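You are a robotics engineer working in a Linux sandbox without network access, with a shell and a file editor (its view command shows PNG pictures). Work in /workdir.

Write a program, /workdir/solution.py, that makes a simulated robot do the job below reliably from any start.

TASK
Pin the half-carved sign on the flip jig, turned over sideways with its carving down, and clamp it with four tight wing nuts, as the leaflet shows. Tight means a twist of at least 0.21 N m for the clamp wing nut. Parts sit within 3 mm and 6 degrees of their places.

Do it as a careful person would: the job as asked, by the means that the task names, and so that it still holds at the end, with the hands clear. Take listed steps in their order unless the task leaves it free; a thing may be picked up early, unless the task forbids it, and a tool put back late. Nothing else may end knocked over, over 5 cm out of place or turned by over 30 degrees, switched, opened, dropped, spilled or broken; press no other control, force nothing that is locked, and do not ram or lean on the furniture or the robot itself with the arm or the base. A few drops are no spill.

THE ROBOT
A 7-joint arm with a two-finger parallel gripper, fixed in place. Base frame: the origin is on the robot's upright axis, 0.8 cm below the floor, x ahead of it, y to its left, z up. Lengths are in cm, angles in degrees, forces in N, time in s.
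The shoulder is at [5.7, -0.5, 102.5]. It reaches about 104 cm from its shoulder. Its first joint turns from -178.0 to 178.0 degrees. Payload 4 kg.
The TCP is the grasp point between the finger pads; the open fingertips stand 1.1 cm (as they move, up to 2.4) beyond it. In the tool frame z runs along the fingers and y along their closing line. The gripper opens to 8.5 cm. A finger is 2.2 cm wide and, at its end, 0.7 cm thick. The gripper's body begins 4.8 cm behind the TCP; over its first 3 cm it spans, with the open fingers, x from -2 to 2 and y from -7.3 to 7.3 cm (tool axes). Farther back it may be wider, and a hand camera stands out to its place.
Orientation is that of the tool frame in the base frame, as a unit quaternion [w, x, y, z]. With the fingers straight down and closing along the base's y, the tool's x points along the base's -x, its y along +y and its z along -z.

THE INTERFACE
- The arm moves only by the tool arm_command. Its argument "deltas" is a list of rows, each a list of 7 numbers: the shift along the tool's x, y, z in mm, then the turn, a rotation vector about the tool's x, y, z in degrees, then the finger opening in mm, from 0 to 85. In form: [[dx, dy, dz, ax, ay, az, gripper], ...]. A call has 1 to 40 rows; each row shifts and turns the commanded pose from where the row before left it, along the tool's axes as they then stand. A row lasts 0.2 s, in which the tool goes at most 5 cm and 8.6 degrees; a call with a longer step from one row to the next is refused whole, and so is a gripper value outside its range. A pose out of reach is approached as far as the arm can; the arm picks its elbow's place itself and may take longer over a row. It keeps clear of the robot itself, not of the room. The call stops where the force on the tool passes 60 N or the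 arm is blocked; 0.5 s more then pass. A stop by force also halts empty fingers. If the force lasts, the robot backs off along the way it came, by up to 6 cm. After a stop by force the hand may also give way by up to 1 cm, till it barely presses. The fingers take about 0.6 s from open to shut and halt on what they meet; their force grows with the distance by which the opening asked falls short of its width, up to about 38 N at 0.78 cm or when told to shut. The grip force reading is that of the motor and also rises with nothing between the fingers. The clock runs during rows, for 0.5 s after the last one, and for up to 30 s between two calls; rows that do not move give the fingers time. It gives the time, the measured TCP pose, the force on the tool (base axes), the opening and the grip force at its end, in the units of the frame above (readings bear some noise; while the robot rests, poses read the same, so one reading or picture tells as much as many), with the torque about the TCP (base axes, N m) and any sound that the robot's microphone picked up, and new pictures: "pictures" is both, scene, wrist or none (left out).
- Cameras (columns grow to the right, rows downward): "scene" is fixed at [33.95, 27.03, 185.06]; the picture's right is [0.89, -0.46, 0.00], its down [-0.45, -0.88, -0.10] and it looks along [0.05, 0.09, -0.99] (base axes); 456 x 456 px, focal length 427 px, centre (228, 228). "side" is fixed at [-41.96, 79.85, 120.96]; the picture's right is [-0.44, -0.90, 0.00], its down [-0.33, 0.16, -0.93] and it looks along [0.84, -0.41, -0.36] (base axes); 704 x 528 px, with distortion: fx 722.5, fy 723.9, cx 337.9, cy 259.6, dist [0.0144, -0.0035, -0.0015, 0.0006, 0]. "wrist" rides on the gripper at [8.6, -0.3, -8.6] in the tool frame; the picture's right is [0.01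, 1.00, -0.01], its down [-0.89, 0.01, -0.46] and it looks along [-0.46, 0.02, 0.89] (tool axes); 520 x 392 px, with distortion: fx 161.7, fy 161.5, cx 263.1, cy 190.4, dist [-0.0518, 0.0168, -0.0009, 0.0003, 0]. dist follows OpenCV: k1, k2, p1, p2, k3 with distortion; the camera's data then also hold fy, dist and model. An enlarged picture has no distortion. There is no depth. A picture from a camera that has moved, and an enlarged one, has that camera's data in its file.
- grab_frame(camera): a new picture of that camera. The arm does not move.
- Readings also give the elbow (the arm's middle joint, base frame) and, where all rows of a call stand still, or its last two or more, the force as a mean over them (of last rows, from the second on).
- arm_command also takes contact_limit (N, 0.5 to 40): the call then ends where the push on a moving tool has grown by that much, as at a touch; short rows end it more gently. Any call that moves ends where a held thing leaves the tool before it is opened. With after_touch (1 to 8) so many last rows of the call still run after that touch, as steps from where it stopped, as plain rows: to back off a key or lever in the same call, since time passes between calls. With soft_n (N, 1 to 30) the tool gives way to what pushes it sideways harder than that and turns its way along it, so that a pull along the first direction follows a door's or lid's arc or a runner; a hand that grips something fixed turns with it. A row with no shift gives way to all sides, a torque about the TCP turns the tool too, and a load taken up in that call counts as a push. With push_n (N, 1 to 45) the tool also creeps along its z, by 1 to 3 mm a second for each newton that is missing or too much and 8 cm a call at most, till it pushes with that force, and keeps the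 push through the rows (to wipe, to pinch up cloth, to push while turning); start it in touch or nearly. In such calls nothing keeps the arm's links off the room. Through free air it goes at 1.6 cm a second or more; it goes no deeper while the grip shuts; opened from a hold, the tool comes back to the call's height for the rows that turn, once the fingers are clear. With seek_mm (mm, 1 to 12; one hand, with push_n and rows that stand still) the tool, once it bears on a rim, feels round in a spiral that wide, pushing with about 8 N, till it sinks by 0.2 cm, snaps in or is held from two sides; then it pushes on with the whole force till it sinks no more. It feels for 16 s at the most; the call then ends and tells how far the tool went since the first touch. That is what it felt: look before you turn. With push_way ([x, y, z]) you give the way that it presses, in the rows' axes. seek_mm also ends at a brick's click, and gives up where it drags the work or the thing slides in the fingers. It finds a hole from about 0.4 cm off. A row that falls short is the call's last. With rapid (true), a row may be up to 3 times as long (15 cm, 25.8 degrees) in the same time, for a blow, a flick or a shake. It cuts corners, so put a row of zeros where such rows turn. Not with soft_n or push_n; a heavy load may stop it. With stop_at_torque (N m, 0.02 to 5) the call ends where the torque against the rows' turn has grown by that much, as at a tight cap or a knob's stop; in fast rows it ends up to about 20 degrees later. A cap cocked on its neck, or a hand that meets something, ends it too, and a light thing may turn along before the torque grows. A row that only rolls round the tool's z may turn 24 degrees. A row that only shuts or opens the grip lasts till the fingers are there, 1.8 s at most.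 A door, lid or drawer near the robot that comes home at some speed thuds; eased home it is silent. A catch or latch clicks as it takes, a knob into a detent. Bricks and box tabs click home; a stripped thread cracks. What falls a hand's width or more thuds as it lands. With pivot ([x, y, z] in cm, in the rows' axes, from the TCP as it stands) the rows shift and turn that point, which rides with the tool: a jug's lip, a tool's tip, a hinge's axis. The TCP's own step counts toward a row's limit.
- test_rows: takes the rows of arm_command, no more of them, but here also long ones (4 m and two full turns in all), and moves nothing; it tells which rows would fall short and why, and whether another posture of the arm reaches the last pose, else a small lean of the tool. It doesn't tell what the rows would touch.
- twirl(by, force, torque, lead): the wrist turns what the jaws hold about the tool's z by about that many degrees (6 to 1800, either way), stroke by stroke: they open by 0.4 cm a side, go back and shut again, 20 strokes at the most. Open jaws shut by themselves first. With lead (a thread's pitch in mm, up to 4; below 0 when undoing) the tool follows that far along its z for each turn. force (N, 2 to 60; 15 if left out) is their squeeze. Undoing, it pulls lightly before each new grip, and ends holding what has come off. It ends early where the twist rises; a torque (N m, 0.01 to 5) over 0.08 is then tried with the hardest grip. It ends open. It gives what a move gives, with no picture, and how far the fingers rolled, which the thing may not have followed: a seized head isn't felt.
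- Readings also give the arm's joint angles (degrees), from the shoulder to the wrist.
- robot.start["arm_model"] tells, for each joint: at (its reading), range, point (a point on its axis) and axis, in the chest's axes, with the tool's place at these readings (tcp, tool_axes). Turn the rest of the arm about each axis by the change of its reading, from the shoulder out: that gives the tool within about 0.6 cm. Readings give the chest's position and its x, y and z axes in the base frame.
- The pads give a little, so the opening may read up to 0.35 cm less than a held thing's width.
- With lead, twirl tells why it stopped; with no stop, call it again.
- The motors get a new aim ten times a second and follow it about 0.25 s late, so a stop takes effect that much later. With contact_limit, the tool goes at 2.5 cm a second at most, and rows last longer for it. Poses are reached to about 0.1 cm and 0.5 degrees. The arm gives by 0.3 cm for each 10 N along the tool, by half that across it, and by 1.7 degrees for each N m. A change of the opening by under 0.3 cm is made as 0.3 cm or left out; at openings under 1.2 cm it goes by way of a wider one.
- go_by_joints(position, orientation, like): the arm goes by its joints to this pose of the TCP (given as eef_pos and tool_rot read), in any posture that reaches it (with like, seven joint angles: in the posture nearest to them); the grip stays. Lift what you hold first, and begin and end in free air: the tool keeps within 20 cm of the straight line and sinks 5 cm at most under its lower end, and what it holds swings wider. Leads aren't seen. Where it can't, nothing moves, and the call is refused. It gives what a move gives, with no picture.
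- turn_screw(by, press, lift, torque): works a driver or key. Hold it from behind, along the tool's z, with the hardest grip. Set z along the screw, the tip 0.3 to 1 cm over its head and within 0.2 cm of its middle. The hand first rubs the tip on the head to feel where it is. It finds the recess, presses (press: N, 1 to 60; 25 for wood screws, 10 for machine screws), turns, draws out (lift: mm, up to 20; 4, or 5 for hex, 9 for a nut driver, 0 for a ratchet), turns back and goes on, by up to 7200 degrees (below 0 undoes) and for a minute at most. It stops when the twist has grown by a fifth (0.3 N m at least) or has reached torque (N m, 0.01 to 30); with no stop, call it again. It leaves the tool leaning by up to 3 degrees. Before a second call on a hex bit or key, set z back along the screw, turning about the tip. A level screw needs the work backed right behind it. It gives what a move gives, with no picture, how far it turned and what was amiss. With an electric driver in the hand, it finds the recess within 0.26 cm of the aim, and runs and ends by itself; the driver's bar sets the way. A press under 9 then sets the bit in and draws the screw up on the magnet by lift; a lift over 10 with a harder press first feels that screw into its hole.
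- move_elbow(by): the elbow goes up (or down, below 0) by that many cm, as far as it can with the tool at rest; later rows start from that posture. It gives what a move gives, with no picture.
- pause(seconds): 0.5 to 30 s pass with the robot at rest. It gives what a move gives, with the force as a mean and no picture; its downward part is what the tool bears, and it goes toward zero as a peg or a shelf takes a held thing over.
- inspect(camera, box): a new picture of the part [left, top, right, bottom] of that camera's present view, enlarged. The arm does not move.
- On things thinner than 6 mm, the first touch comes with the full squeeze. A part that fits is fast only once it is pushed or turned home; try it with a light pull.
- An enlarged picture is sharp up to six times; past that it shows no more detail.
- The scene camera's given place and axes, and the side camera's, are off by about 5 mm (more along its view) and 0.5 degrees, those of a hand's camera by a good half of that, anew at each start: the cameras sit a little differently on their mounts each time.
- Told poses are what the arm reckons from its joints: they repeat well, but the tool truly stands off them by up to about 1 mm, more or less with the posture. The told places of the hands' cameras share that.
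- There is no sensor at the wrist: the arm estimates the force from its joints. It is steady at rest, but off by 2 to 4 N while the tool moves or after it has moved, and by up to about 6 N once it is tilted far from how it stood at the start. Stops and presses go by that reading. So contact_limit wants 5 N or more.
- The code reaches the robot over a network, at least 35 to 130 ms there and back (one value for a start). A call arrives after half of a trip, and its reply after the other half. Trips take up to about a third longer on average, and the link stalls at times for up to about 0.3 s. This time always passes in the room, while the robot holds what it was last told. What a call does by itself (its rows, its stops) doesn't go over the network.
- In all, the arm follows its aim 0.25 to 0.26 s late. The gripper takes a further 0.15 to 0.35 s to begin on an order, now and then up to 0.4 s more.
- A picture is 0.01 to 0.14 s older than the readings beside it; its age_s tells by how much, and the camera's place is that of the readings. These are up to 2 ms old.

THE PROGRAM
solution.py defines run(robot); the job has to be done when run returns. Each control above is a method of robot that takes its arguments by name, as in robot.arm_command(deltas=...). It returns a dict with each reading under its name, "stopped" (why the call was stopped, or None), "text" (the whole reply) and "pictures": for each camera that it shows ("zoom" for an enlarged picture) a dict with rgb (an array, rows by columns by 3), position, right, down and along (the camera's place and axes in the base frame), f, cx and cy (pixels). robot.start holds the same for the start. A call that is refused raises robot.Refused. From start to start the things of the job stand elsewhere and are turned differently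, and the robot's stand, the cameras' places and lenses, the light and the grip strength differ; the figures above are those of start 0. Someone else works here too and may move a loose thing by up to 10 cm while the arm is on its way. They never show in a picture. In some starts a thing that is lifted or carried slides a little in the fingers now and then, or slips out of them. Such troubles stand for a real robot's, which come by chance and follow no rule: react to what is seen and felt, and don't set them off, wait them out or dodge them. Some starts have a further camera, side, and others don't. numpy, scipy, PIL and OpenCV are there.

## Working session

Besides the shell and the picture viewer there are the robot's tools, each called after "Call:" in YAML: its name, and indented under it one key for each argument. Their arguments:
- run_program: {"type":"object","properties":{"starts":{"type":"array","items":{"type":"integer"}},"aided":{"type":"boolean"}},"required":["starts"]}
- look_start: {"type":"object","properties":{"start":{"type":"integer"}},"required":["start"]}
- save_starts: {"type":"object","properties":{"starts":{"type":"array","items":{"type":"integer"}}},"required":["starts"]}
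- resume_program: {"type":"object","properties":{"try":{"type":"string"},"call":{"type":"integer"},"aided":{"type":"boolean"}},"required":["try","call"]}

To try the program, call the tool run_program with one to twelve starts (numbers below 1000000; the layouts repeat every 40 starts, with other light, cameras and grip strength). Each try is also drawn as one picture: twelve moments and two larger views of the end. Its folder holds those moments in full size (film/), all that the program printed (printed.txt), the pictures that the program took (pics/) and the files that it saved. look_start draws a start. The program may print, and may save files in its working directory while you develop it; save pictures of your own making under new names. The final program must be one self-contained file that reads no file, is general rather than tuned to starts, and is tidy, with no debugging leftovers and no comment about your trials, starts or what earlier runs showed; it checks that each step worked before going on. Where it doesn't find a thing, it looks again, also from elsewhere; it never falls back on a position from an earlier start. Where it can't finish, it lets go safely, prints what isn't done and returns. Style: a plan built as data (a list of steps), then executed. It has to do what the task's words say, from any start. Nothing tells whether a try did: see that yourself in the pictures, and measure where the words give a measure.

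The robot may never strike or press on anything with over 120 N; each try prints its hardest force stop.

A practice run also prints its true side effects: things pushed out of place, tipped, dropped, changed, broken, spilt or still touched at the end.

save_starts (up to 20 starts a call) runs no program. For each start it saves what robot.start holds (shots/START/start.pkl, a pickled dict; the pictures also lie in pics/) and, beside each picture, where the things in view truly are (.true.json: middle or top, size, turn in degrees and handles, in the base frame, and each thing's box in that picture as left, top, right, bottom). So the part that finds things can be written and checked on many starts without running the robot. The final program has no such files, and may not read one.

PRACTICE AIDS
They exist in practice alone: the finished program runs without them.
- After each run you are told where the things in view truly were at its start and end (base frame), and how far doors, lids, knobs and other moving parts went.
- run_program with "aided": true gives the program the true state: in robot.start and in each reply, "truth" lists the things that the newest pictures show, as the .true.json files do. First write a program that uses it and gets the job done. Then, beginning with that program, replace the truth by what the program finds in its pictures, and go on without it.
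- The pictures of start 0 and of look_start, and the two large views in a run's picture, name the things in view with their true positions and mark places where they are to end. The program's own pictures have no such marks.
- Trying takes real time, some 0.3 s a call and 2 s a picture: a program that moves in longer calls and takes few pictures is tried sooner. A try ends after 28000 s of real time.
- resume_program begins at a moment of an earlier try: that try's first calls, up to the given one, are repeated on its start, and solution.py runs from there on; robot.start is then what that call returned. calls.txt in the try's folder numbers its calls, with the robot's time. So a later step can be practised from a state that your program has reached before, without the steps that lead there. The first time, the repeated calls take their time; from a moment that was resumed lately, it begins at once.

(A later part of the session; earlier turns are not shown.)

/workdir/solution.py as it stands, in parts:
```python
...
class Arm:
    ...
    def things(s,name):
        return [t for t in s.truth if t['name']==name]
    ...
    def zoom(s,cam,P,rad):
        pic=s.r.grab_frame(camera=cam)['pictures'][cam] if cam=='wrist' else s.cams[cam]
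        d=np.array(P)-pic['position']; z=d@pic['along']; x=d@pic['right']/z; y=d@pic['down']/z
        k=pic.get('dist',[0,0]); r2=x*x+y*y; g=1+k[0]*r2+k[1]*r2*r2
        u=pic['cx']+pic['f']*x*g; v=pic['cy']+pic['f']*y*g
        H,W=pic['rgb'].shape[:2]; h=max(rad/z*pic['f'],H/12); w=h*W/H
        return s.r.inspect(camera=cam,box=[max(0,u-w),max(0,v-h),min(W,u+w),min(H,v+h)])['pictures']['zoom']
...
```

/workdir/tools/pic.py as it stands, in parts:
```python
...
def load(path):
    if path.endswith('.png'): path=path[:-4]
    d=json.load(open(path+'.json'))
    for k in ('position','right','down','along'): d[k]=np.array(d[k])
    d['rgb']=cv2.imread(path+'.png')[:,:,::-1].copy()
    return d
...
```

View /workdir/view/a.png

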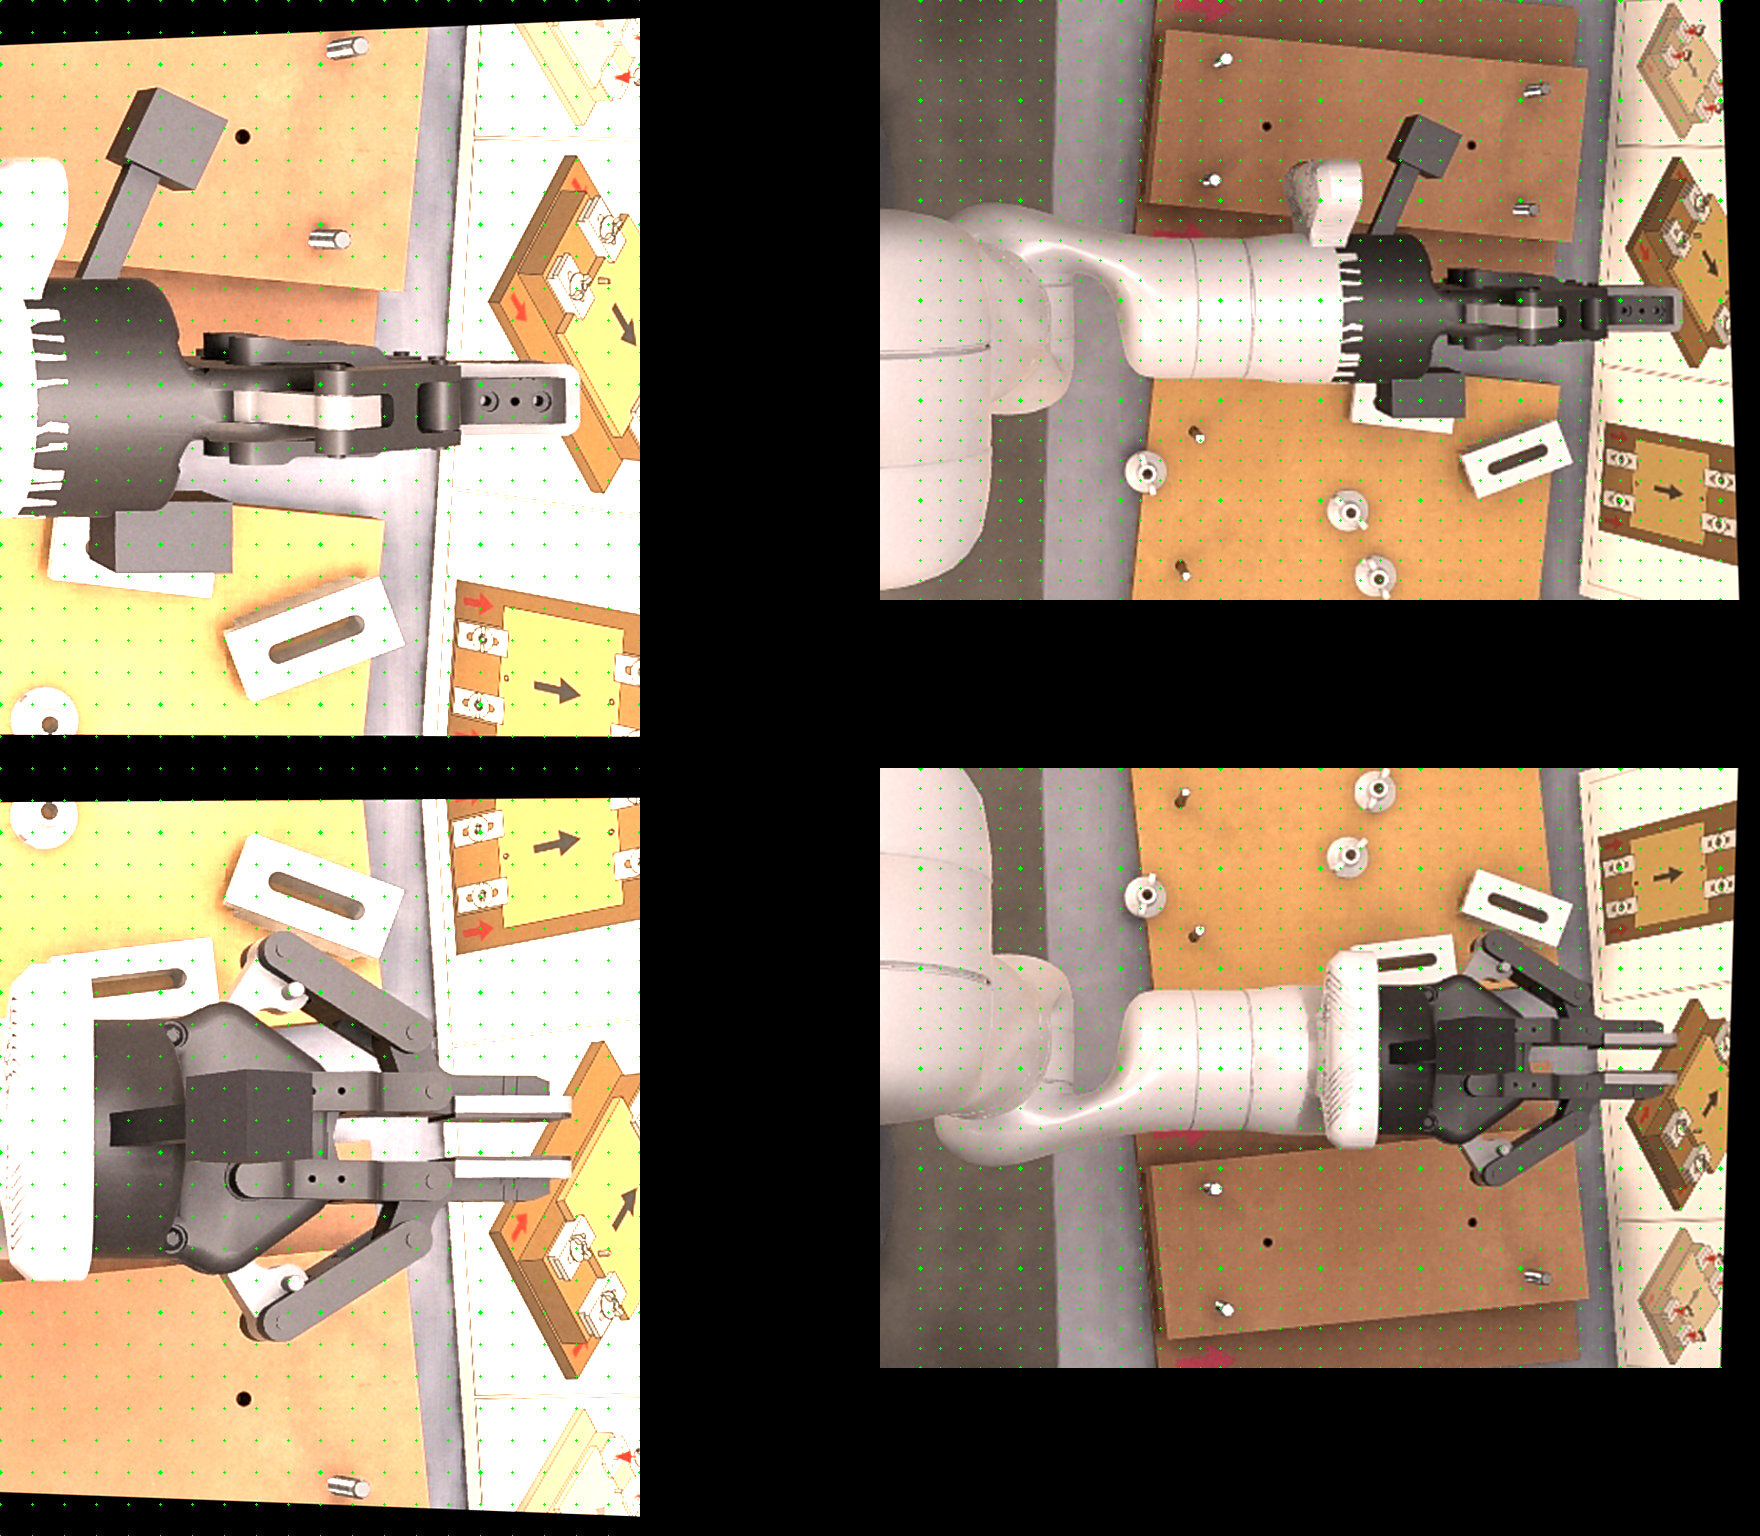

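```bash
cd /workdir; mkdir -p src; cat > src/00_head.py <<'E'
"""Pin a half-carved sign on its flip jig, carving down, and clamp it with four wing nuts.

Every thing of the job has a small solid model. Things are found, and each step is checked, by
fitting the edges of these models to the pictures; the same models keep the hand clear of the
things. Lengths are in cm, angles in degrees, and a pose is a 4 x 4 matrix in the base frame.
"""
from collections import namedtuple
from functools import lru_cache
from itertools import product

import cv2
import numpy as np
from scipy.spatial import ConvexHull
from scipy.spatial.transform import Rotation


class Trouble(Exception):
    """A step did not come out as it should."""


E
cat > src/10_geometry.py <<'E'
# ---------------------------------------------------------------- geometry

X, Y, Z = np.eye(3)
norm = np.linalg.norm
inv = np.linalg.inv


def unit(v):
    return v / (norm(v, axis=-1, keepdims=True) + 1e-12)


def wrap(angle, period=360):
    return (angle + period / 2) % period - period / 2


def heading(v):
    return np.degrees(np.arctan2(v[1], v[0]))


def toward(angle):
    return np.array([np.cos(np.radians(angle)), np.sin(np.radians(angle)), 0.0])


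def angle_between(a, b):
    return np.degrees(np.arctan2(norm(np.cross(a, b)), a @ b))


def frame(rotation, origin):
    pose = np.eye(4)
    pose[:3, :3], pose[:3, 3] = rotation, origin
    return pose


def shift(v):
    return frame(np.eye(3), v)


def turn(axis, angle, about=(0, 0, 0)):
    rotation = cv2.Rodrigues(unit(np.asarray(axis, float)) * np.radians(angle))[0]
    return frame(rotation, about - rotation @ about)


def swing(a, b, about=(0, 0, 0)):
    """The shortest turn that takes direction a to direction b."""
    return turn(np.cross(a, b), angle_between(a, b), about)


def turn_vector(a, b):
    """The turn from pose a to pose b in the axes of a, in degrees."""
    return Rotation.from_matrix(a[:3, :3].T @ b[:3, :3]).as_rotvec(degrees=True)


def apply(pose, points):
    return np.asarray(points) @ pose[:3, :3].T + pose[:3, 3]


def standing(origin, yaw):
    return shift(origin) @ turn(Z, yaw)


def box(xs, ys, zs):
    return np.array(list(product(xs, ys, zs)), float)


def both(half):
    return -half, half


def arc(radius, centre, start=0, stop=360, steps=24):
    return np.array([centre + radius * toward(a) for a in np.linspace(start, stop, steps + 1)])


def lathe(profile, x=0.0, y=0.0, steps=24):
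    """The corners of a round solid with this profile of (radius, height) pairs."""
    return np.vstack([arc(r, (x, y, z), steps=steps)[:-1] for r, z in profile])


def closed(points):
    return np.vstack([points, points[:1]])


def spaced(a, b, step):
    """Evenly spaced points on the line from a to b."""
    count = max(1, round(norm(b - a) / step))
    return a + np.outer((np.arange(count) + 0.5) / count, b - a)


class Shape:
    """Convex solids, and lines drawn on their faces as (points, face normal)."""

    def __init__(self, solids, lines=(), step=0.3):
        hulls = [ConvexHull(solid) for solid in solids]
        self.solids = [hull.points[hull.vertices] for hull in hulls]
        self.planes = [np.unique(hull.equations.round(6), axis=0) for hull in hulls]
        self.corners = np.vstack(self.solids)
        self.middle = (self.corners.min(0) + self.corners.max(0)) / 2
        self.radius = norm(self.corners - self.middle, axis=1).max()
        rows = []
        for k, hull in enumerate(hulls):
            normals = hull.equations[:, :3]
            own = np.vstack([
                self.edge(*hull.points[np.intersect1d(hull.simplices[i], hull.simplices[j])],
                          normals[i], normals[j], step)
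                for i, near in enumerate(hull.neighbors) for j in near
                if i < j and normals[i] @ normals[j] < 0.9999])
            rows.append(own[self.distance(own[:, :3], skip=k) > 0.005])
        for points, normal in lines:
            rows += [self.edge(a, b, normal, normal, step) for a, b in zip(points, points[1:])]
        self.points, self.tangents, self.left, self.right, share = np.split(np.vstack(rows), [3, 6, 9, 12], 1)
        self.share = share[:, 0]
        self.sharp = np.abs(np.sum(self.left * self.right, axis=1) - 0.85) > 0.1499

    @staticmethod
    def edge(a, b, left, right, step):
        """Samples of an edge: point, tangent, the normals on its two sides, share of the length."""
        points = spaced(a, b, step)
        rest = np.r_[unit(b - a), left, right, np.sqrt(norm(b - a) / len(points) / step)]
        return np.hstack([points, np.tile(rest, (len(points), 1))])

    def distance(self, points, skip=None):
        nearest = np.full(len(points), np.inf)
        for k, planes in enumerate(self.planes):
            if k != skip:
                nearest = np.minimum(nearest, (points @ planes[:, :3].T + planes[:, 3]).max(axis=1))
        return nearest

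    def hides(self, points, eye):
        """Which of the points lie behind a solid, as seen from the eye."""
        hidden = np.zeros(len(points), bool)
        for planes in self.planes:
            outside = points @ planes[:, :3].T + planes[:, 3] + 0.01
            rate = planes[:, :3] @ eye + planes[:, 3] + 0.01 - outside + 1e-12
            crossing = -outside / rate
            enter = np.where(rate < 0, crossing, 0).max(axis=1, initial=0)
            hidden |= enter < np.where(rate > 0, crossing, 1).min(axis=1, initial=1)
        return hidden

    def seen_from(self, eye):
        """The numbers of the edge samples that show from the eye."""
        sight = eye - self.points
        left, right = np.sum(sight * self.left, axis=1) > 0, np.sum(sight * self.right, axis=1) > 0
        facing = np.flatnonzero((left ^ right) | (left & self.sharp))
        return facing[~self.hides(self.points[facing], eye)]


class Thing:
    """A shape at a pose and a scale, with a score of how well the pictures bear that out."""

    def __init__(self, shape, pose, scale=1.0):
        self.shape, self.pose, self.scale, self.score = shape, pose, scale, 0.0

    def at(self, pose):
        return Thing(self.shape, pose, self.scale)

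    @property
    def origin(self):
        return self.pose[:3, 3]

    @property
    def middle(self):
        return self.to_base(self.shape.middle)

    @property
    def corners(self):
        return self.to_base(self.shape.corners)

    @property
    def radius(self):
        return self.shape.radius * self.scale

    @property
    def tilt(self):
        return angle_between(self.pose[:3, 2], Z)

    def to_base(self, points):
        return apply(self.pose, np.asarray(points) * self.scale)

    def to_own(self, points):
        return (points - self.origin) @ self.pose[:3, :3] / self.scale

    def place(self, point):
        """The pose with this thing's axes at one of its points."""
        return frame(self.pose[:3, :3], self.to_base(point))

    def distance(self, points):
        return self.shape.distance(self.to_own(points)) * self.scale

    def hides(self, points, eye):
        hidden = np.zeros(len(points), bool)
        near = norm(np.cross(unit(points - eye), self.middle - eye), axis=1) < self.radius
        if near.any():
            hidden[near] = self.shape.hides(self.to_own(points[near]), self.to_own(eye))
        return hidden

    def seen_from(self, eye, screens=()):
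        chosen = self.shape.seen_from(self.to_own(eye))
        for screen in screens:
            chosen = chosen[~screen.hides(self.to_base(self.shape.points[chosen]), eye)]
        return chosen

    def edges(self, chosen):
        return self.to_base(self.shape.points[chosen]), self.shape.tangents[chosen] @ self.pose[:3, :3].T


E
cat > src/20_models.py <<'E'
# ---------------------------------------------------------------- models, at scale 1

JIG_HEIGHT = 5.6
RISER_HALF_WIDTH = 5.6
STUD_HEIGHT = 2.8
STUDS = [(3.8, 10.0), (-3.8, 10.0), (3.8, -10.0), (-3.8, -10.0)]
HOLES = [(0.0, 6.6), (0.0, -6.6)]
ARROWS = [(7.75, -10.2, -3.8), (-7.75, -10.2, -3.8)]
SIGN_HALF = (8.0, 7.5, 0.6)
PIN_LENGTH = 4.0
PIN_DEPTH = 1.2
CLAMP_HALF_WIDTH, CLAMP_HALF_LENGTH, CLAMP_HEIGHT = 1.48, 3.3, 1.95
NUT_FLANGE, NUT_WING, NUT_HEIGHT = 1.2, 1.46, 1.28
PITCH = 0.125
BOARD_HEIGHT = 1.7
BOARD_HOLES = [(4.5, -10.5), (-4.5, -10.5)]
PAD_HALF_WIDTH = 1.1

JIG = Shape(
    [box(both(10), both(14), (-JIG_HEIGHT, -3.8)), box(both(RISER_HALF_WIDTH), both(13.6), (-3.8, 0))]
    + [lathe([(0.39, 0), (0.39, STUD_HEIGHT - 0.12), (0.32, STUD_HEIGHT)], x, y, 12) for x, y in STUDS],
    [(arc(0.31, (x, y, 0)), Z) for x, y in HOLES], step=0.5)

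SIGN = Shape(
    [box(*map(both, SIGN_HALF))],
    [(arc(0.31, (x, y, side * SIGN_HALF[2]), steps=16), side * Z) for x, y in HOLES for side in (1, -1)], step=0.3)

PIN = Shape([lathe([(0.22, 0), (0.3, 0.2), (0.3, PIN_LENGTH - 0.2), (0.22, PIN_LENGTH)], steps=16)], step=0.1)

CLAMP = Shape(
    [box(both(CLAMP_HALF_WIDTH), both(CLAMP_HALF_LENGTH), (1.2, CLAMP_HEIGHT)),
     box(both(CLAMP_HALF_WIDTH), (-2.8, 2.3), (0, 1.2))],
    [(closed(np.vstack([arc(0.43, (0, 1.67, z), 0, 180, 8), arc(0.43, (0, -1.67, z), 180, 360, 8)])), normal)
     for z, normal in ((CLAMP_HEIGHT, Z), (0, -Z))], step=0.17)

NUT = Shape(
    [lathe([(NUT_FLANGE, 0), (NUT_FLANGE, 0.16), (0.6, 0.4)]), lathe([(0.62, 0.3), (0.52, 1.15)], steps=16)]
    + [[(side * x, y, z) for y in both(0.2)
        for x, z in ((0.5, 0.3), (1.1, 0.2), (NUT_WING, 0.75), (NUT_WING, 1.0), (1.3, 1.24), (1.0, NUT_HEIGHT), (0.5, 1.0))]
       for side in (1, -1)],
    [(arc(0.33, (0, 0, 1.15), steps=16), Z), (arc(0.33, (0, 0, 0), steps=16), -Z)], step=0.14)

BOARD = Shape([box(both(10), both(13.5), (-BOARD_HEIGHT, 0))], step=0.6)

LEAFLET = Shape([[(x, y + back, z) for x in both(21) for y, z in ((0, 0), (13.5, 26.5)) for back in (0, 0.3)]], step=1.0)


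def fingertip(opening):
    """How far the fingertips stand beyond the TCP."""
    return np.sqrt(5.75 ** 2 - (opening / 2 - 0.55) ** 2) - 3.3


def finger_solids(opening):
    """The pad, its backing and the links of each finger, in the tool frame."""
    inner, tip = opening / 2, fingertip(opening)
    knuckle, back = 6.1 + 0.135 * opening, -6.3 - 0.27 * opening
    outline = [(inner, tip - 3.8), (inner + 2.1, tip - 4.3), (inner + 2.5 + 0.06 * opening, tip - 4.8),
               (knuckle, back + 0.3), (knuckle, back - 0.4), (4.2, -9), (0, -9), (0, -4.8)]
    finger = [box(both(PAD_HALF_WIDTH), (inner, inner + 0.7), (tip - 3.75, tip)),
              box(both(0.75), (inner + 0.7, inner + 1.3), (tip - 4.2, tip - 0.55)),
              np.array([(x, y, z) for y, z in outline for x in both(1.45 if y > inner + 2 else 1.95)])]
    return [solid * (1, side, 1) for solid in finger for side in (1, -1)]


@lru_cache(maxsize=None)
def hand_shape(opening):
    """The gripper with its cameras and the wrist."""
    body = [lathe([(4.0, -9.3), (4.0, -25)], steps=10), lathe([(4.0, -25), (5.6, -29), (5.6, -35)], steps=8),
            box((-4.8, 11.8), both(2.2), (-12.8, -7.8)), box((3, 8.4), both(4.7), (-18, -14))]
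    return Shape(finger_solids(opening) + body, step=1.5)


def pads_shape(opening):
    return Shape(finger_solids(opening)[:2], step=0.12)


E
cat > src/30_vision.py <<'E'
# ---------------------------------------------------------------- pictures and model fitting

class Camera:
    """A camera, with the correction of its told pose and the doubt about that pose."""

    def __init__(self, name, picture, doubt):
        self.name, self.lens, self.doubt, self.fix = name, picture, doubt, np.eye(4)

    def window(self, pose, points):
        """The box round these points in the camera's whole picture, shaped like that picture."""
        lens = self.lens
        size = np.array(lens["rgb"].shape[1::-1], float)
        seen = apply(inv(pose @ self.fix), points)
        flat = np.clip(seen[:, :2] / np.maximum(seen[:, 2:], 1), -2, 2)
        square = np.sum(flat ** 2, axis=1, keepdims=True)
        k1, k2 = lens.get("dist", (0, 0))[:2]
        pixels = np.clip(lens["f"] * flat * (1 + k1 * square + k2 * square ** 2) + (lens["cx"], lens["cy"]), 0, size)
        half = size * np.clip((np.ptp(pixels, axis=0) / size).max(), 1 / 6, 0.98) / 2
        middle = np.clip((pixels.min(0) + pixels.max(0)) / 2, half, size - half)
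        return [round(float(v)) for v in (*(middle - half), *(middle + half))]


def told_pose(picture):
    axes = np.column_stack([picture["right"], picture["down"], picture["along"]])
    return frame(Rotation.from_matrix(axes).as_matrix(), picture["position"])


def sample(image, pixels):
    pixels = pixels.astype(np.float32)
    return cv2.remap(image, pixels[..., 0], pixels[..., 1], cv2.INTER_LINEAR, borderMode=cv2.BORDER_REPLICATE)


def edge_strength(slope):
    """How surely a slope of log colour per pixel is an edge, from 0 to 1."""
    return np.clip((slope - 0.008) / 0.03, 0, 1) * (0.7 + 0.3 * np.minimum(slope / 0.2, 1))


class View:
    """A picture without distortion; screens are things that may hide others in it."""

    def __init__(self, camera, picture, screens=()):
        self.camera, self.told, self.screens = camera, told_pose(picture), list(screens)
        self.focal, self.centre = picture["f"], np.array([picture["cx"], picture["cy"]]) - 0.5
        self.tone = cv2.GaussianBlur(np.log(picture["rgb"].astype(np.float32) + 25), (0, 0), 0.8)
        self.size = np.array(self.tone.shape[1::-1])

    @property
    def pose(self):
        return self.told @ self.camera.fix

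    @property
    def eye(self):
        return self.pose[:3, 3]

    def project(self, points):
        seen = apply(inv(self.pose), points)
        return self.focal * seen[..., :2] / np.maximum(seen[..., 2:], 0.5) + self.centre

    def shows(self, points):
        pixels = self.project(points)
        return np.all((pixels > 3) & (pixels < self.size - 4), axis=-1)

    def colours(self, points):
        return sample(self.tone, self.project(points)[None])[0]

    def visible(self, thing):
        chosen = thing.seen_from(self.eye, [s for s in self.screens if s is not thing])
        return chosen[self.shows(thing.edges(chosen)[0])]

    def find_edges(self, points, tangents, reach):
        """For each model edge point: its normal in the picture, and the offset along that normal
        and the strength of the likeliest picture edge within about reach cm of it."""
        pixels = self.project(points)
        along = unit(self.project(points + 0.01 * tangents) - pixels)
        normals = along[:, ::-1] * (1, -1)
        spread = max(1.2, reach * self.focal / np.median(norm(points - self.eye, axis=1)))
        steps = np.arange(-int(2 * spread) - 3, int(2 * spread) + 4)
        line = pixels[:, None] + steps[:, None] * normals[:, None]
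        strips = [sample(self.tone, line + aside * along[:, None]) for aside in (-1.5, 0, 1.5)]
        light = np.exp(sum(strips) / 3)
        rise = norm(light[:, 2:] - light[:, :-2], axis=2) / 2
        slope = rise / light[:, 1:-1].mean(axis=2) - norm(strips[2] - strips[0], axis=2)[:, 1:-1] / 3
        before, here, after = rise[:, :-2], rise[:, 1:-1], rise[:, 2:]
        strength = edge_strength(slope[:, 1:-1]) * ((here >= before) & (here > after))
        offset = steps[2:-2] + np.clip((after - before) / (2 * (2 * here - before - after) + 1e-6), -0.5, 0.5)
        best = np.arange(len(points)), np.argmax(strength * np.exp(-0.5 * (offset / spread) ** 2), axis=1)
        return normals, offset[best], strength[best], spread

    def support(self, thing, reach=0.03):
        """The length of the thing's edges that the picture confirms, and the length that should show."""
        chosen = self.visible(thing)
        if len(chosen) == 0:
            return 0.0, 0.0
        _, offset, strength, spread = self.find_edges(*thing.edges(chosen), reach)
        share = thing.shape.share[chosen]
        return share @ (strength * np.exp(-0.5 * (offset / spread) ** 2)), share.sum()


def slack(across=0.0, up=0.0, tilt=0.0, yaw=0.0, size=0.0):
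    """How far a fit may take a pose: shifts and turns in its own axes, and a change of scale."""
    return np.array([across, across, up, *np.radians([tilt, tilt, yaw]), size])


def nudge(step):
    return frame(cv2.Rodrigues(step[3:6])[0], step[:3])


def adjust(sightings, loose, reach):
    """Fit model edges to pictures. Sightings are (thing, view) pairs; loose gives the slack of
    each thing or camera that may change; reach is how far off the edges may be at first."""
    column = {item: 7 * k for k, item in enumerate(loose)}
    room = np.concatenate(list(loose.values()))
    total = np.zeros(len(room))
    for count, width in enumerate([*np.geomspace(reach, 0.03, 7), 0.02, 0.02]):
        if count % 3 == 0:
            visible = [view.visible(thing) for thing, view in sightings]
        matrix, vector = np.eye(len(room)), -total
        for (thing, view), chosen in zip(sightings, visible):
            if len(chosen) < 4:
                continue
            points, tangents = thing.edges(chosen)
            normals, offset, strength, spread = view.find_edges(points, tangents, width)
            seen = apply(inv(view.pose), points)
            pull = np.column_stack([normals, -np.sum(normals * seen[:, :2], axis=1) / seen[:, 2]])
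            pull *= view.focal / seen[:, 2:]
            rows = np.zeros((len(points), len(room)))
            if thing in column:
                own, arm = pull @ view.pose[:3, :3].T @ thing.pose[:3, :3], thing.shape.points[chosen] * thing.scale
                rows[:, column[thing]:][:, :7] = np.column_stack([own, np.cross(arm, own), np.sum(arm * own, axis=1)])
            if view.camera in column:
                rows[:, column[view.camera]:][:, :6] = -np.column_stack([pull, np.cross(seen, pull)])
            rows *= room
            weight = strength / (1 + (1.5 * offset / spread) ** 2) ** 2 * min(1.0, 150 / len(points))
            matrix = matrix + rows.T @ (rows * weight[:, None])
            vector = vector + rows.T @ (weight * offset)
        change = np.linalg.solve(matrix, vector)
        total = total + change
        for item, k in column.items():
            step = (change * room)[k:k + 7]
            if isinstance(item, Camera):
                item.fix = item.fix @ nudge(step)
            else:
                item.pose, item.scale = item.pose @ nudge(step), item.scale * (1 + step[6])


def rate(thing, views):
    found, expected = np.sum([view.support(thing) for view in views], axis=0)
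    thing.score = found / (expected + 3)
    return thing.score


def fit(thing, views, room, reach):
    """A copy of the thing, fitted to the views and rated."""
    fitted = thing.at(thing.pose)
    adjust([(fitted, view) for view in views], {fitted: room}, reach)
    rate(fitted, views)
    return fitted


def best_of(things):
    return max(things, key=lambda thing: thing.score)


class Chart:
    """A view redrawn on a level plane, for searching it for a thing's outline."""

    DIRECTIONS = 12

    def __init__(self, view, middle, half, cell):
        self.view, self.middle, self.cell, self.count = view, middle, cell, int(half / cell)
        steps = np.arange(-self.count, self.count + 1) * cell
        self.points = middle + steps[None, :, None] * X + steps[:, None, None] * Y
        blur = 0.35 * cell * view.focal / norm(middle - view.eye)
        self.tone = sample(cv2.GaussianBlur(view.tone, (0, 0), blur), view.project(self.points))
        self.shown = view.shows(self.points)
        gx, gy = (cv2.Sobel(self.tone, -1, *order, scale=1 / 8) for order in ((1, 0), (0, 1)))
        across = [norm(gx * way[1] - gy * way[0], axis=2).astype(np.float32)
                  for way in map(toward, np.arange(self.DIRECTIONS) * 180 / self.DIRECTIONS)]
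        self.layers = []
        for k, slope in enumerate(across):
            clean = edge_strength((slope - 2.5 * across[k - self.DIRECTIONS // 2]) / 2) * self.shown
            self.layers.append(cv2.GaussianBlur(clean, (0, 0), 0.7))

    def flatten(self, points):
        """Chart cells (column, row) at which these points show."""
        eye = self.view.eye
        hit = eye + (points - eye) * (self.middle[2] - eye[2]) / (points[:, 2:] - eye[2])
        return (hit - self.middle)[:, :2] / self.cell + self.count

    def slide(self, thing, span):
        """A copy of the thing, slid level by up to span to where its outline matches best."""
        chosen = thing.seen_from(self.view.eye)
        lengths = np.cumsum(thing.shape.share[chosen] ** 2)
        points, tangents = thing.edges(chosen[np.searchsorted(lengths, np.linspace(0, lengths[-1], 110)[:-1])])
        cells = self.flatten(points)
        layers = np.round(heading((self.flatten(points + 0.01 * tangents) - cells).T) * self.DIRECTIONS / 180)
        reach = int(span / self.cell)
        total = np.zeros((2 * reach + 1,) * 2, np.float32)
        for (u, v), k in zip(np.round(cells).astype(int), layers.astype(int) % self.DIRECTIONS):
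            if reach <= min(u, v) and max(u, v) <= 2 * self.count - reach:
                total += self.layers[k][v - reach:v + reach + 1, u - reach:u + reach + 1]
        _, peak, _, (u, v) = cv2.minMaxLoc(total)
        height = (self.view.eye[2] - points[:, 2].mean()) / (self.view.eye[2] - self.middle[2])
        found = thing.at(shift(np.array([u - reach, v - reach, 0]) * self.cell * height) @ thing.pose)
        found.score = peak / len(cells)
        return found

    def search(self, guesses, span, keep):
        """The best matches among the guesses, each slid to its best place."""
        return sorted((self.slide(guess, span) for guess in guesses), key=lambda thing: -thing.score)[:keep]


E
cat > src/40_arm.py <<'E'
# ---------------------------------------------------------------- the arm

class Arm:
    """Moves the tool and takes pictures; pose, joints and opening are the latest readings."""

    def __init__(self, robot):
        self.robot = robot
        self.read(robot.start)
        self.asked_opening = min(self.opening, 8.5)
        model = robot.start["arm_model"]
        points, axes = np.array([*model["point"], model["tcp"]]), np.array(model["axis"])
        self.shoulder = robot.start["chest position"] + np.array([*points[0, :2], points[1, 2]])
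        self.upper, self.fore, self.hand = (abs((points[k + 1] - points[k - 1]) @ axes[k]) for k in (2, 4, 6))
        self.limits = np.array(model["range"])
        self.stretch = self.upper + self.fore - 1.0
        pictures = robot.start["pictures"]
        self.scene = Camera("scene", pictures["scene"], slack(0.6, 1.2, 0.6, 0.6))
        self.wrist = Camera("wrist", pictures["wrist"], slack(0.4, 0.6, 0.4, 0.4))
        self.mount = inv(self.pose) @ told_pose(pictures["wrist"])

    def read(self, reply):
        w, x, y, z = reply["tool_rot"]
        self.pose = frame(Rotation.from_quat([x, y, z, w]).as_matrix(), reply["eef_pos"])
        self.joints, self.opening = np.array(reply["joint angles"]), reply["width"]
        self.force, self.torque = np.array(reply.get("mean force", reply["ft_force"])), np.array(reply["ft_torque"])
        return reply["stopped"]

    def body(self):
        return Thing(hand_shape(round(self.opening, 1)), self.pose)

    def look(self, camera, points, margin=0.0, screens=()):
        """An enlarged picture of the space round these points."""
        points = (np.reshape(points, (-1, 1, 3)) + margin * np.vstack([np.eye(3), -np.eye(3)])).reshape(-1, 3)
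        pose = self.pose @ self.mount if camera is self.wrist else told_pose(camera.lens)
        reply = self.robot.inspect(camera=camera.name, box=camera.window(pose, points))
        return View(camera, reply["pictures"]["zoom"], [self.body(), *screens])

    def to_wrist(self, pose):
        """The line from the shoulder to the wrist with the tool at this pose."""
        return pose[:3, 3] - self.hand * pose[:3, 2] - self.shoulder

    def posture(self, pose):
        """Joint angles that reach the pose with the elbow high, and how awkward they are; or None."""
        line = self.to_wrist(pose)
        length = norm(line)
        if length > self.stretch + 0.01 or norm(line[:2]) < 20:
            return None
        side = unit(np.cross(Z, line))
        along = (self.upper ** 2 - self.fore ** 2 + length ** 2) / (2 * length)
        out = np.sqrt(self.upper ** 2 - along ** 2) * np.cross(unit(line), side)
        for swivel in (0, 20, -20, 40, -40):
            elbow = along * unit(line) + apply(turn(line, swivel), out)
            upper, fore = unit(elbow), unit(line - elbow)
            hinge = unit(np.cross(upper, fore))
            first = min(self.ball_angles(np.column_stack([np.cross(hinge, upper), hinge, upper])),
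                        key=lambda q: abs(q[2]))
            forearm = np.column_stack([np.cross(hinge, fore), hinge, fore])
            for last in sorted(self.ball_angles(forearm.T @ pose[:3, :3] * (-1, -1, 1)), key=lambda q: abs(q[0])):
                joints = np.array([*first, angle_between(upper, fore), *last]) * (1, 1, -1, 1, -1, 1, -1)
                room = np.minimum(joints - self.limits[:, 0], self.limits[:, 1] - joints).min()
                if room > 6 and abs(joints[4]) < 125:
                    cramped = max(0, 20 - room) + max(0, 20 - abs(joints[5]))
                    return joints, abs(swivel) / 20 + cramped / 10 + (joints[6] / 130) ** 2
        return None

    @staticmethod
    def ball_angles(r):
        """Both sets of turns about z, y and z that make up a rotation."""
        a, b, c = heading(r[:2, 2]), angle_between(r[:, 2], Z), heading((-r[2, 0], r[2, 1]))
        return [(a, b, c), (wrap(a + 180), -b, wrap(c + 180))]

    def leaned(self, pose, about, spare=0.0):
        """The pose, leaned about a point as little as brings it within reach."""
        axis = np.cross(about - self.shoulder, Z)
        for angle in np.arange(0, 60, 0.5):
            leaned = turn(axis, angle, about) @ pose
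            if norm(self.to_wrist(leaned)) <= self.stretch - spare:
                break
        return leaned

    def drawn_in(self, pose):
        """The pose, shifted level toward the robot if it is out of reach."""
        line = self.to_wrist(pose)
        excess = norm(line[:2]) - np.sqrt(self.stretch ** 2 - line[2] ** 2)
        return shift(-max(excess, 0) * unit(line * (1, 1, 0))) @ pose

    def rows(self, start, goal, stride, turning):
        way, spin = goal[:3, 3] - start[:3, 3], turn_vector(start, goal)
        if norm(spin) < 0.6:
            spin = np.zeros(3)
        count = int(max(norm(way) / stride, norm(spin) / turning)) + 1
        return [[*(10 * way @ (start @ turn(spin, norm(spin) * k / count))[:3, :3] / count), *(spin / count)]
                for k in range(count)]

    def command(self, rows, **options):
        """Run rows of six numbers, or of seven with the opening in cm; tell why they stopped."""
        full = []
        for row in rows:
            self.asked_opening = row[6] if len(row) > 6 else self.asked_opening
            full.append([*map(float, row[:6]), 10 * float(self.asked_opening)])
        for k in range(0, len(full), 40):
            stopped = self.read(self.robot.arm_command(deltas=full[k:k + 40], **options))
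            if stopped:
                return stopped
        return None

    def step(self, goal, stride=3.0, turning=7.0, **options):
        return self.command(self.rows(self.pose, goal, stride, turning), **options)

    def move(self, goal, stride=3.0, turning=7.0):
        """Go straight to a pose through free air."""
        for _ in range(3):
            stopped = self.step(goal, stride, turning)
            if stopped:
                raise Trouble(f"the arm was stopped ({stopped})")
            if self.miss(goal) < 0.25 and norm(turn_vector(self.pose, goal)) < 1.5:
                return
        raise Trouble("the arm fell short of a pose")

    def miss(self, goal):
        return norm(goal[:3, 3] - self.pose[:3, 3])

    def feel(self, goal, limit=7, stride=0.4):
        """Go straight to a pose, but stop at a touch; tell whether there was one."""
        return bool(self.step(goal, stride, 2.0, contact_limit=limit))

    def grip(self, opening):
        self.command([[0] * 6 + [np.clip(opening, 0, 8.5)], [0] * 6])
        return self.opening

    def rise(self, height):
        if self.pose[2, 3] < height - 0.5:
            self.step(self.drawn_in(shift(Z * (height - self.pose[2, 3])) @ self.pose))

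    def swing_to(self, goal):
        """Go to a pose in free air, in a good posture."""
        found = self.posture(goal)
        if found is None:
            return self.move(goal)
        change = np.abs(found[0] - self.joints)
        if found[0][5] * self.joints[5] > 500 and max(change[2], change[4]) < 45 and change[0] + change[6] < 150:
            return self.move(goal)
        x, y, z, w = map(float, Rotation.from_matrix(goal[:3, :3]).as_quat())
        try:
            self.read(self.robot.go_by_joints(position=goal[:3, 3].tolist(), orientation=[w, x, y, z],
                                              like=found[0].tolist()))
        except self.robot.Refused:
            pass
        if self.miss(goal) > 0.3 or norm(turn_vector(self.pose, goal)) > 2:
            self.move(goal)

    def travel(self, goal, height):
        """Go to a pose by way of a safe height."""
        self.rise(height)
        above = self.drawn_in(shift(Z * max(0, height - goal[2, 3])) @ goal)
        self.swing_to(above)
        if self.miss(goal) > 0.3:
            self.move(goal)


def hand_down(origin, camera_side):
    """The tool pose with the fingers straight down and the hand camera toward this heading."""
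    return standing(origin, camera_side) @ turn(X, 180)


E
cat > build.py <<'E'
import glob,sys
src=''.join(open(f).read() for f in sorted(glob.glob('/workdir/src/*.py')))
open('/workdir/core.py','w').write(src)
extra=''.join(open(f).read()+'\n' for f in sys.argv[1:])
open('/workdir/solution.py','w').write(src.rstrip('\n')+'\n'+('\n\n'+extra if extra else ''))
E
cat > exp/devbase.py <<'E'
import time, pickle, os, sys
np.set_printoptions(precision=3, suppress=True, linewidth=200)
class Spy:
    def __init__(s,robot):
        s.r=robot; s.start=robot.start; s.Refused=robot.Refused; s.n=0; s.t0=time.time(); s.truth=robot.start.get('truth'); s.log=open('log.txt','w'); s.last=robot.start
        s.rec=open('rec.pkl','wb'); s.save('start',{},robot.start)
    def save(s,name,kw,r):
        if isinstance(r,dict):
            r=dict(r); r['pictures']={c:{**p,'rgb':cv2.imencode('.jpg',p['rgb'],[cv2.IMWRITE_JPEG_QUALITY,97,cv2.IMWRITE_JPEG_SAMPLING_FACTOR,cv2.IMWRITE_JPEG_SAMPLING_FACTOR_444])[1]} for c,p in r.get('pictures',{}).items()}
        pickle.dump((s.n,name,kw,r),s.rec); s.rec.flush()
    def note(s,*a):
        print(f'[{s.n}]',*a,file=s.log,flush=True)
    def tag(s,*a): s.save('tag',{},a)
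    def __getattr__(s,name):
        def call(**kw):
            s.n+=1
            try: r=getattr(s.r,name)(**kw)
            except s.Refused as e:
                s.note('REFUSED',name,e); s.save(name,kw,str(e)); raise
            if r.get('truth'): s.truth=r['truth']
            s.save(name,kw,r)
            if 'eef_pos' in r:
                s.last=r
                o={k:v for k,v in kw.items() if k not in('deltas','position','orientation','like')}
                x={k:v for k,v in r.items() if k not in('text','truth','pictures','chest position','chest axes','elbow','tool_rot','stopped','clock','eef_pos','ft_force','ft_torque','width','finger_force','joint angles','mean force') and not k.startswith(('joints allow','stopped'))}
                s.note('   .',name[:3],len(kw.get('deltas',())),o or '',f"t={r['clock']}/{time.time()-s.t0:.0f}",r['eef_pos'],'F',r['ft_force'],'M',r['ft_torque'],'w',r['width'],'q',[round(q) for q in r['joint angles']],(r['stopped'] or '')[:70],x or '')
            return r
        return call
    def alltruth(s):
        out=[]
        for c in s.start['pictures']:
            for th in s.grab_frame(camera=c)['truth']:
                if not any(o['name']==th['name'] and o['centre']==th['centre'] for o in out): out.append(th)
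        return out
E
cat > exp/collect.py <<'E'
def run(robot):
    r=Spy(robot); a=Arm(r)
    a.travel(hand_down(np.array([23,-25,102.]),-55),100)
    T=r.alltruth(); g=lambda n:[t for t in T if t['name']==n]
    r.tag('truth',T)
    def shot(tag,cam,P,m): a.look(cam,np.array(P,float),m); r.tag('shot',tag,cam.name,a.pose,a.opening)
    shot('all',a.scene,[45,35,75],80)
    J=g('flip jig')[0]; S=g('half-carved sign')[0]; parts=g('toe clamp')+g('clamp wing nut')+g('dowel pin')
    shot('jig',a.scene,J['centre'],19); shot('sign',a.scene,S['centre'],15)
    shot('parts',a.scene,np.mean([p['centre'] for p in parts],axis=0),28)
    for p in parts: shot(p,a.scene,p['centre'],4)
    def at(P,az,back,up):
        P=np.array(P,float); pose=hand_down(P+Z*up+toward(az)*back,az); pose=a.leaned(pose,P,1)
        a.travel(pose,92)
    az=heading(J['centre']-a.shoulder); a.grip(6)
    for k in (-95,0,95):
        P=np.array(J['centre']); pose=a.drawn_in(hand_down(P+Z*15-toward(az)*2,az+k)); a.travel(pose,92)
        shot('jigw',a.wrist,P+Z*1.5,14)
        if k==0: shot('pads',a.wrist,apply(a.pose,pads_shape(6).corners),.3)
    for p in parts:
        az=heading(p['centre']-a.shoulder)
        if p['tilt'] or p is g(p['name'])[0] or p is g(p['name'])[-1]:
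            y=az+wrap(p['yaw']-az,180) if 'pin' not in p['name'] else az-45
            at(p['centre'],y,5,8); shot(p,a.wrist,p['centre'],4.5 if 'toe' in p['name'] else 2.5)
            at(p['centre'],az+wrap(y+90-az,180),0,7); shot(p,a.wrist,p['centre'],4.5 if 'toe' in p['name'] else 2.5)
    P=np.array(S['centre']); az=heading(P-a.shoulder)
    for k in (-35,35):
        d=toward(az+k); pose=turn(np.cross(d,Z),80,P)@hand_down(P+Z*17,az+k); pose=shift(Z*5)@pose
        for i in range(6):
            if a.posture(pose) is None: pose=shift(toward(az)*2)@turn(Z,np.sign(k)*4,P)@pose
        a.travel(pose,96); shot('batten',a.wrist,P-Z*3,12)
    r.tag('truth',r.alltruth())
E
python3 build.py exp/devbase.py exp/collect.py; python3 -c "
import time;t=time.time()
from core import *
print(time.time()-t,[len(s.points) for s in (JIG,SIGN,PIN,CLAMP,NUT,BOARD,hand_shape(3.0))])
import pickle
class R: start=pickle.load(open('shots/1/start.pkl','rb'))
a=Arm(R); print(a.shoulder,a.upper,a.fore,a.hand,a.posture(a.pose),a.joints)
"
```

```text
0.3778390884399414 [1016, 492, 704, 414, 432, 324, 509]
[6.0000e+00 1.0000e-02 1.0247e+02] 42.076004000000005 31.442848 30.950129999999998 (array([ 4.56106765e+01,  1.54024100e+01,  5.98770350e-15,  8.96104148e+01,
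       -1.67775436e-01,  7.49855095e+01,  1.34432786e+02]), np.float64(1.0693594000324047)) [ 4.490e+01  1.550e+01 -8.000e-01  8.950e+01  1.000e-01  7.500e+01
  1.343e+02]
```

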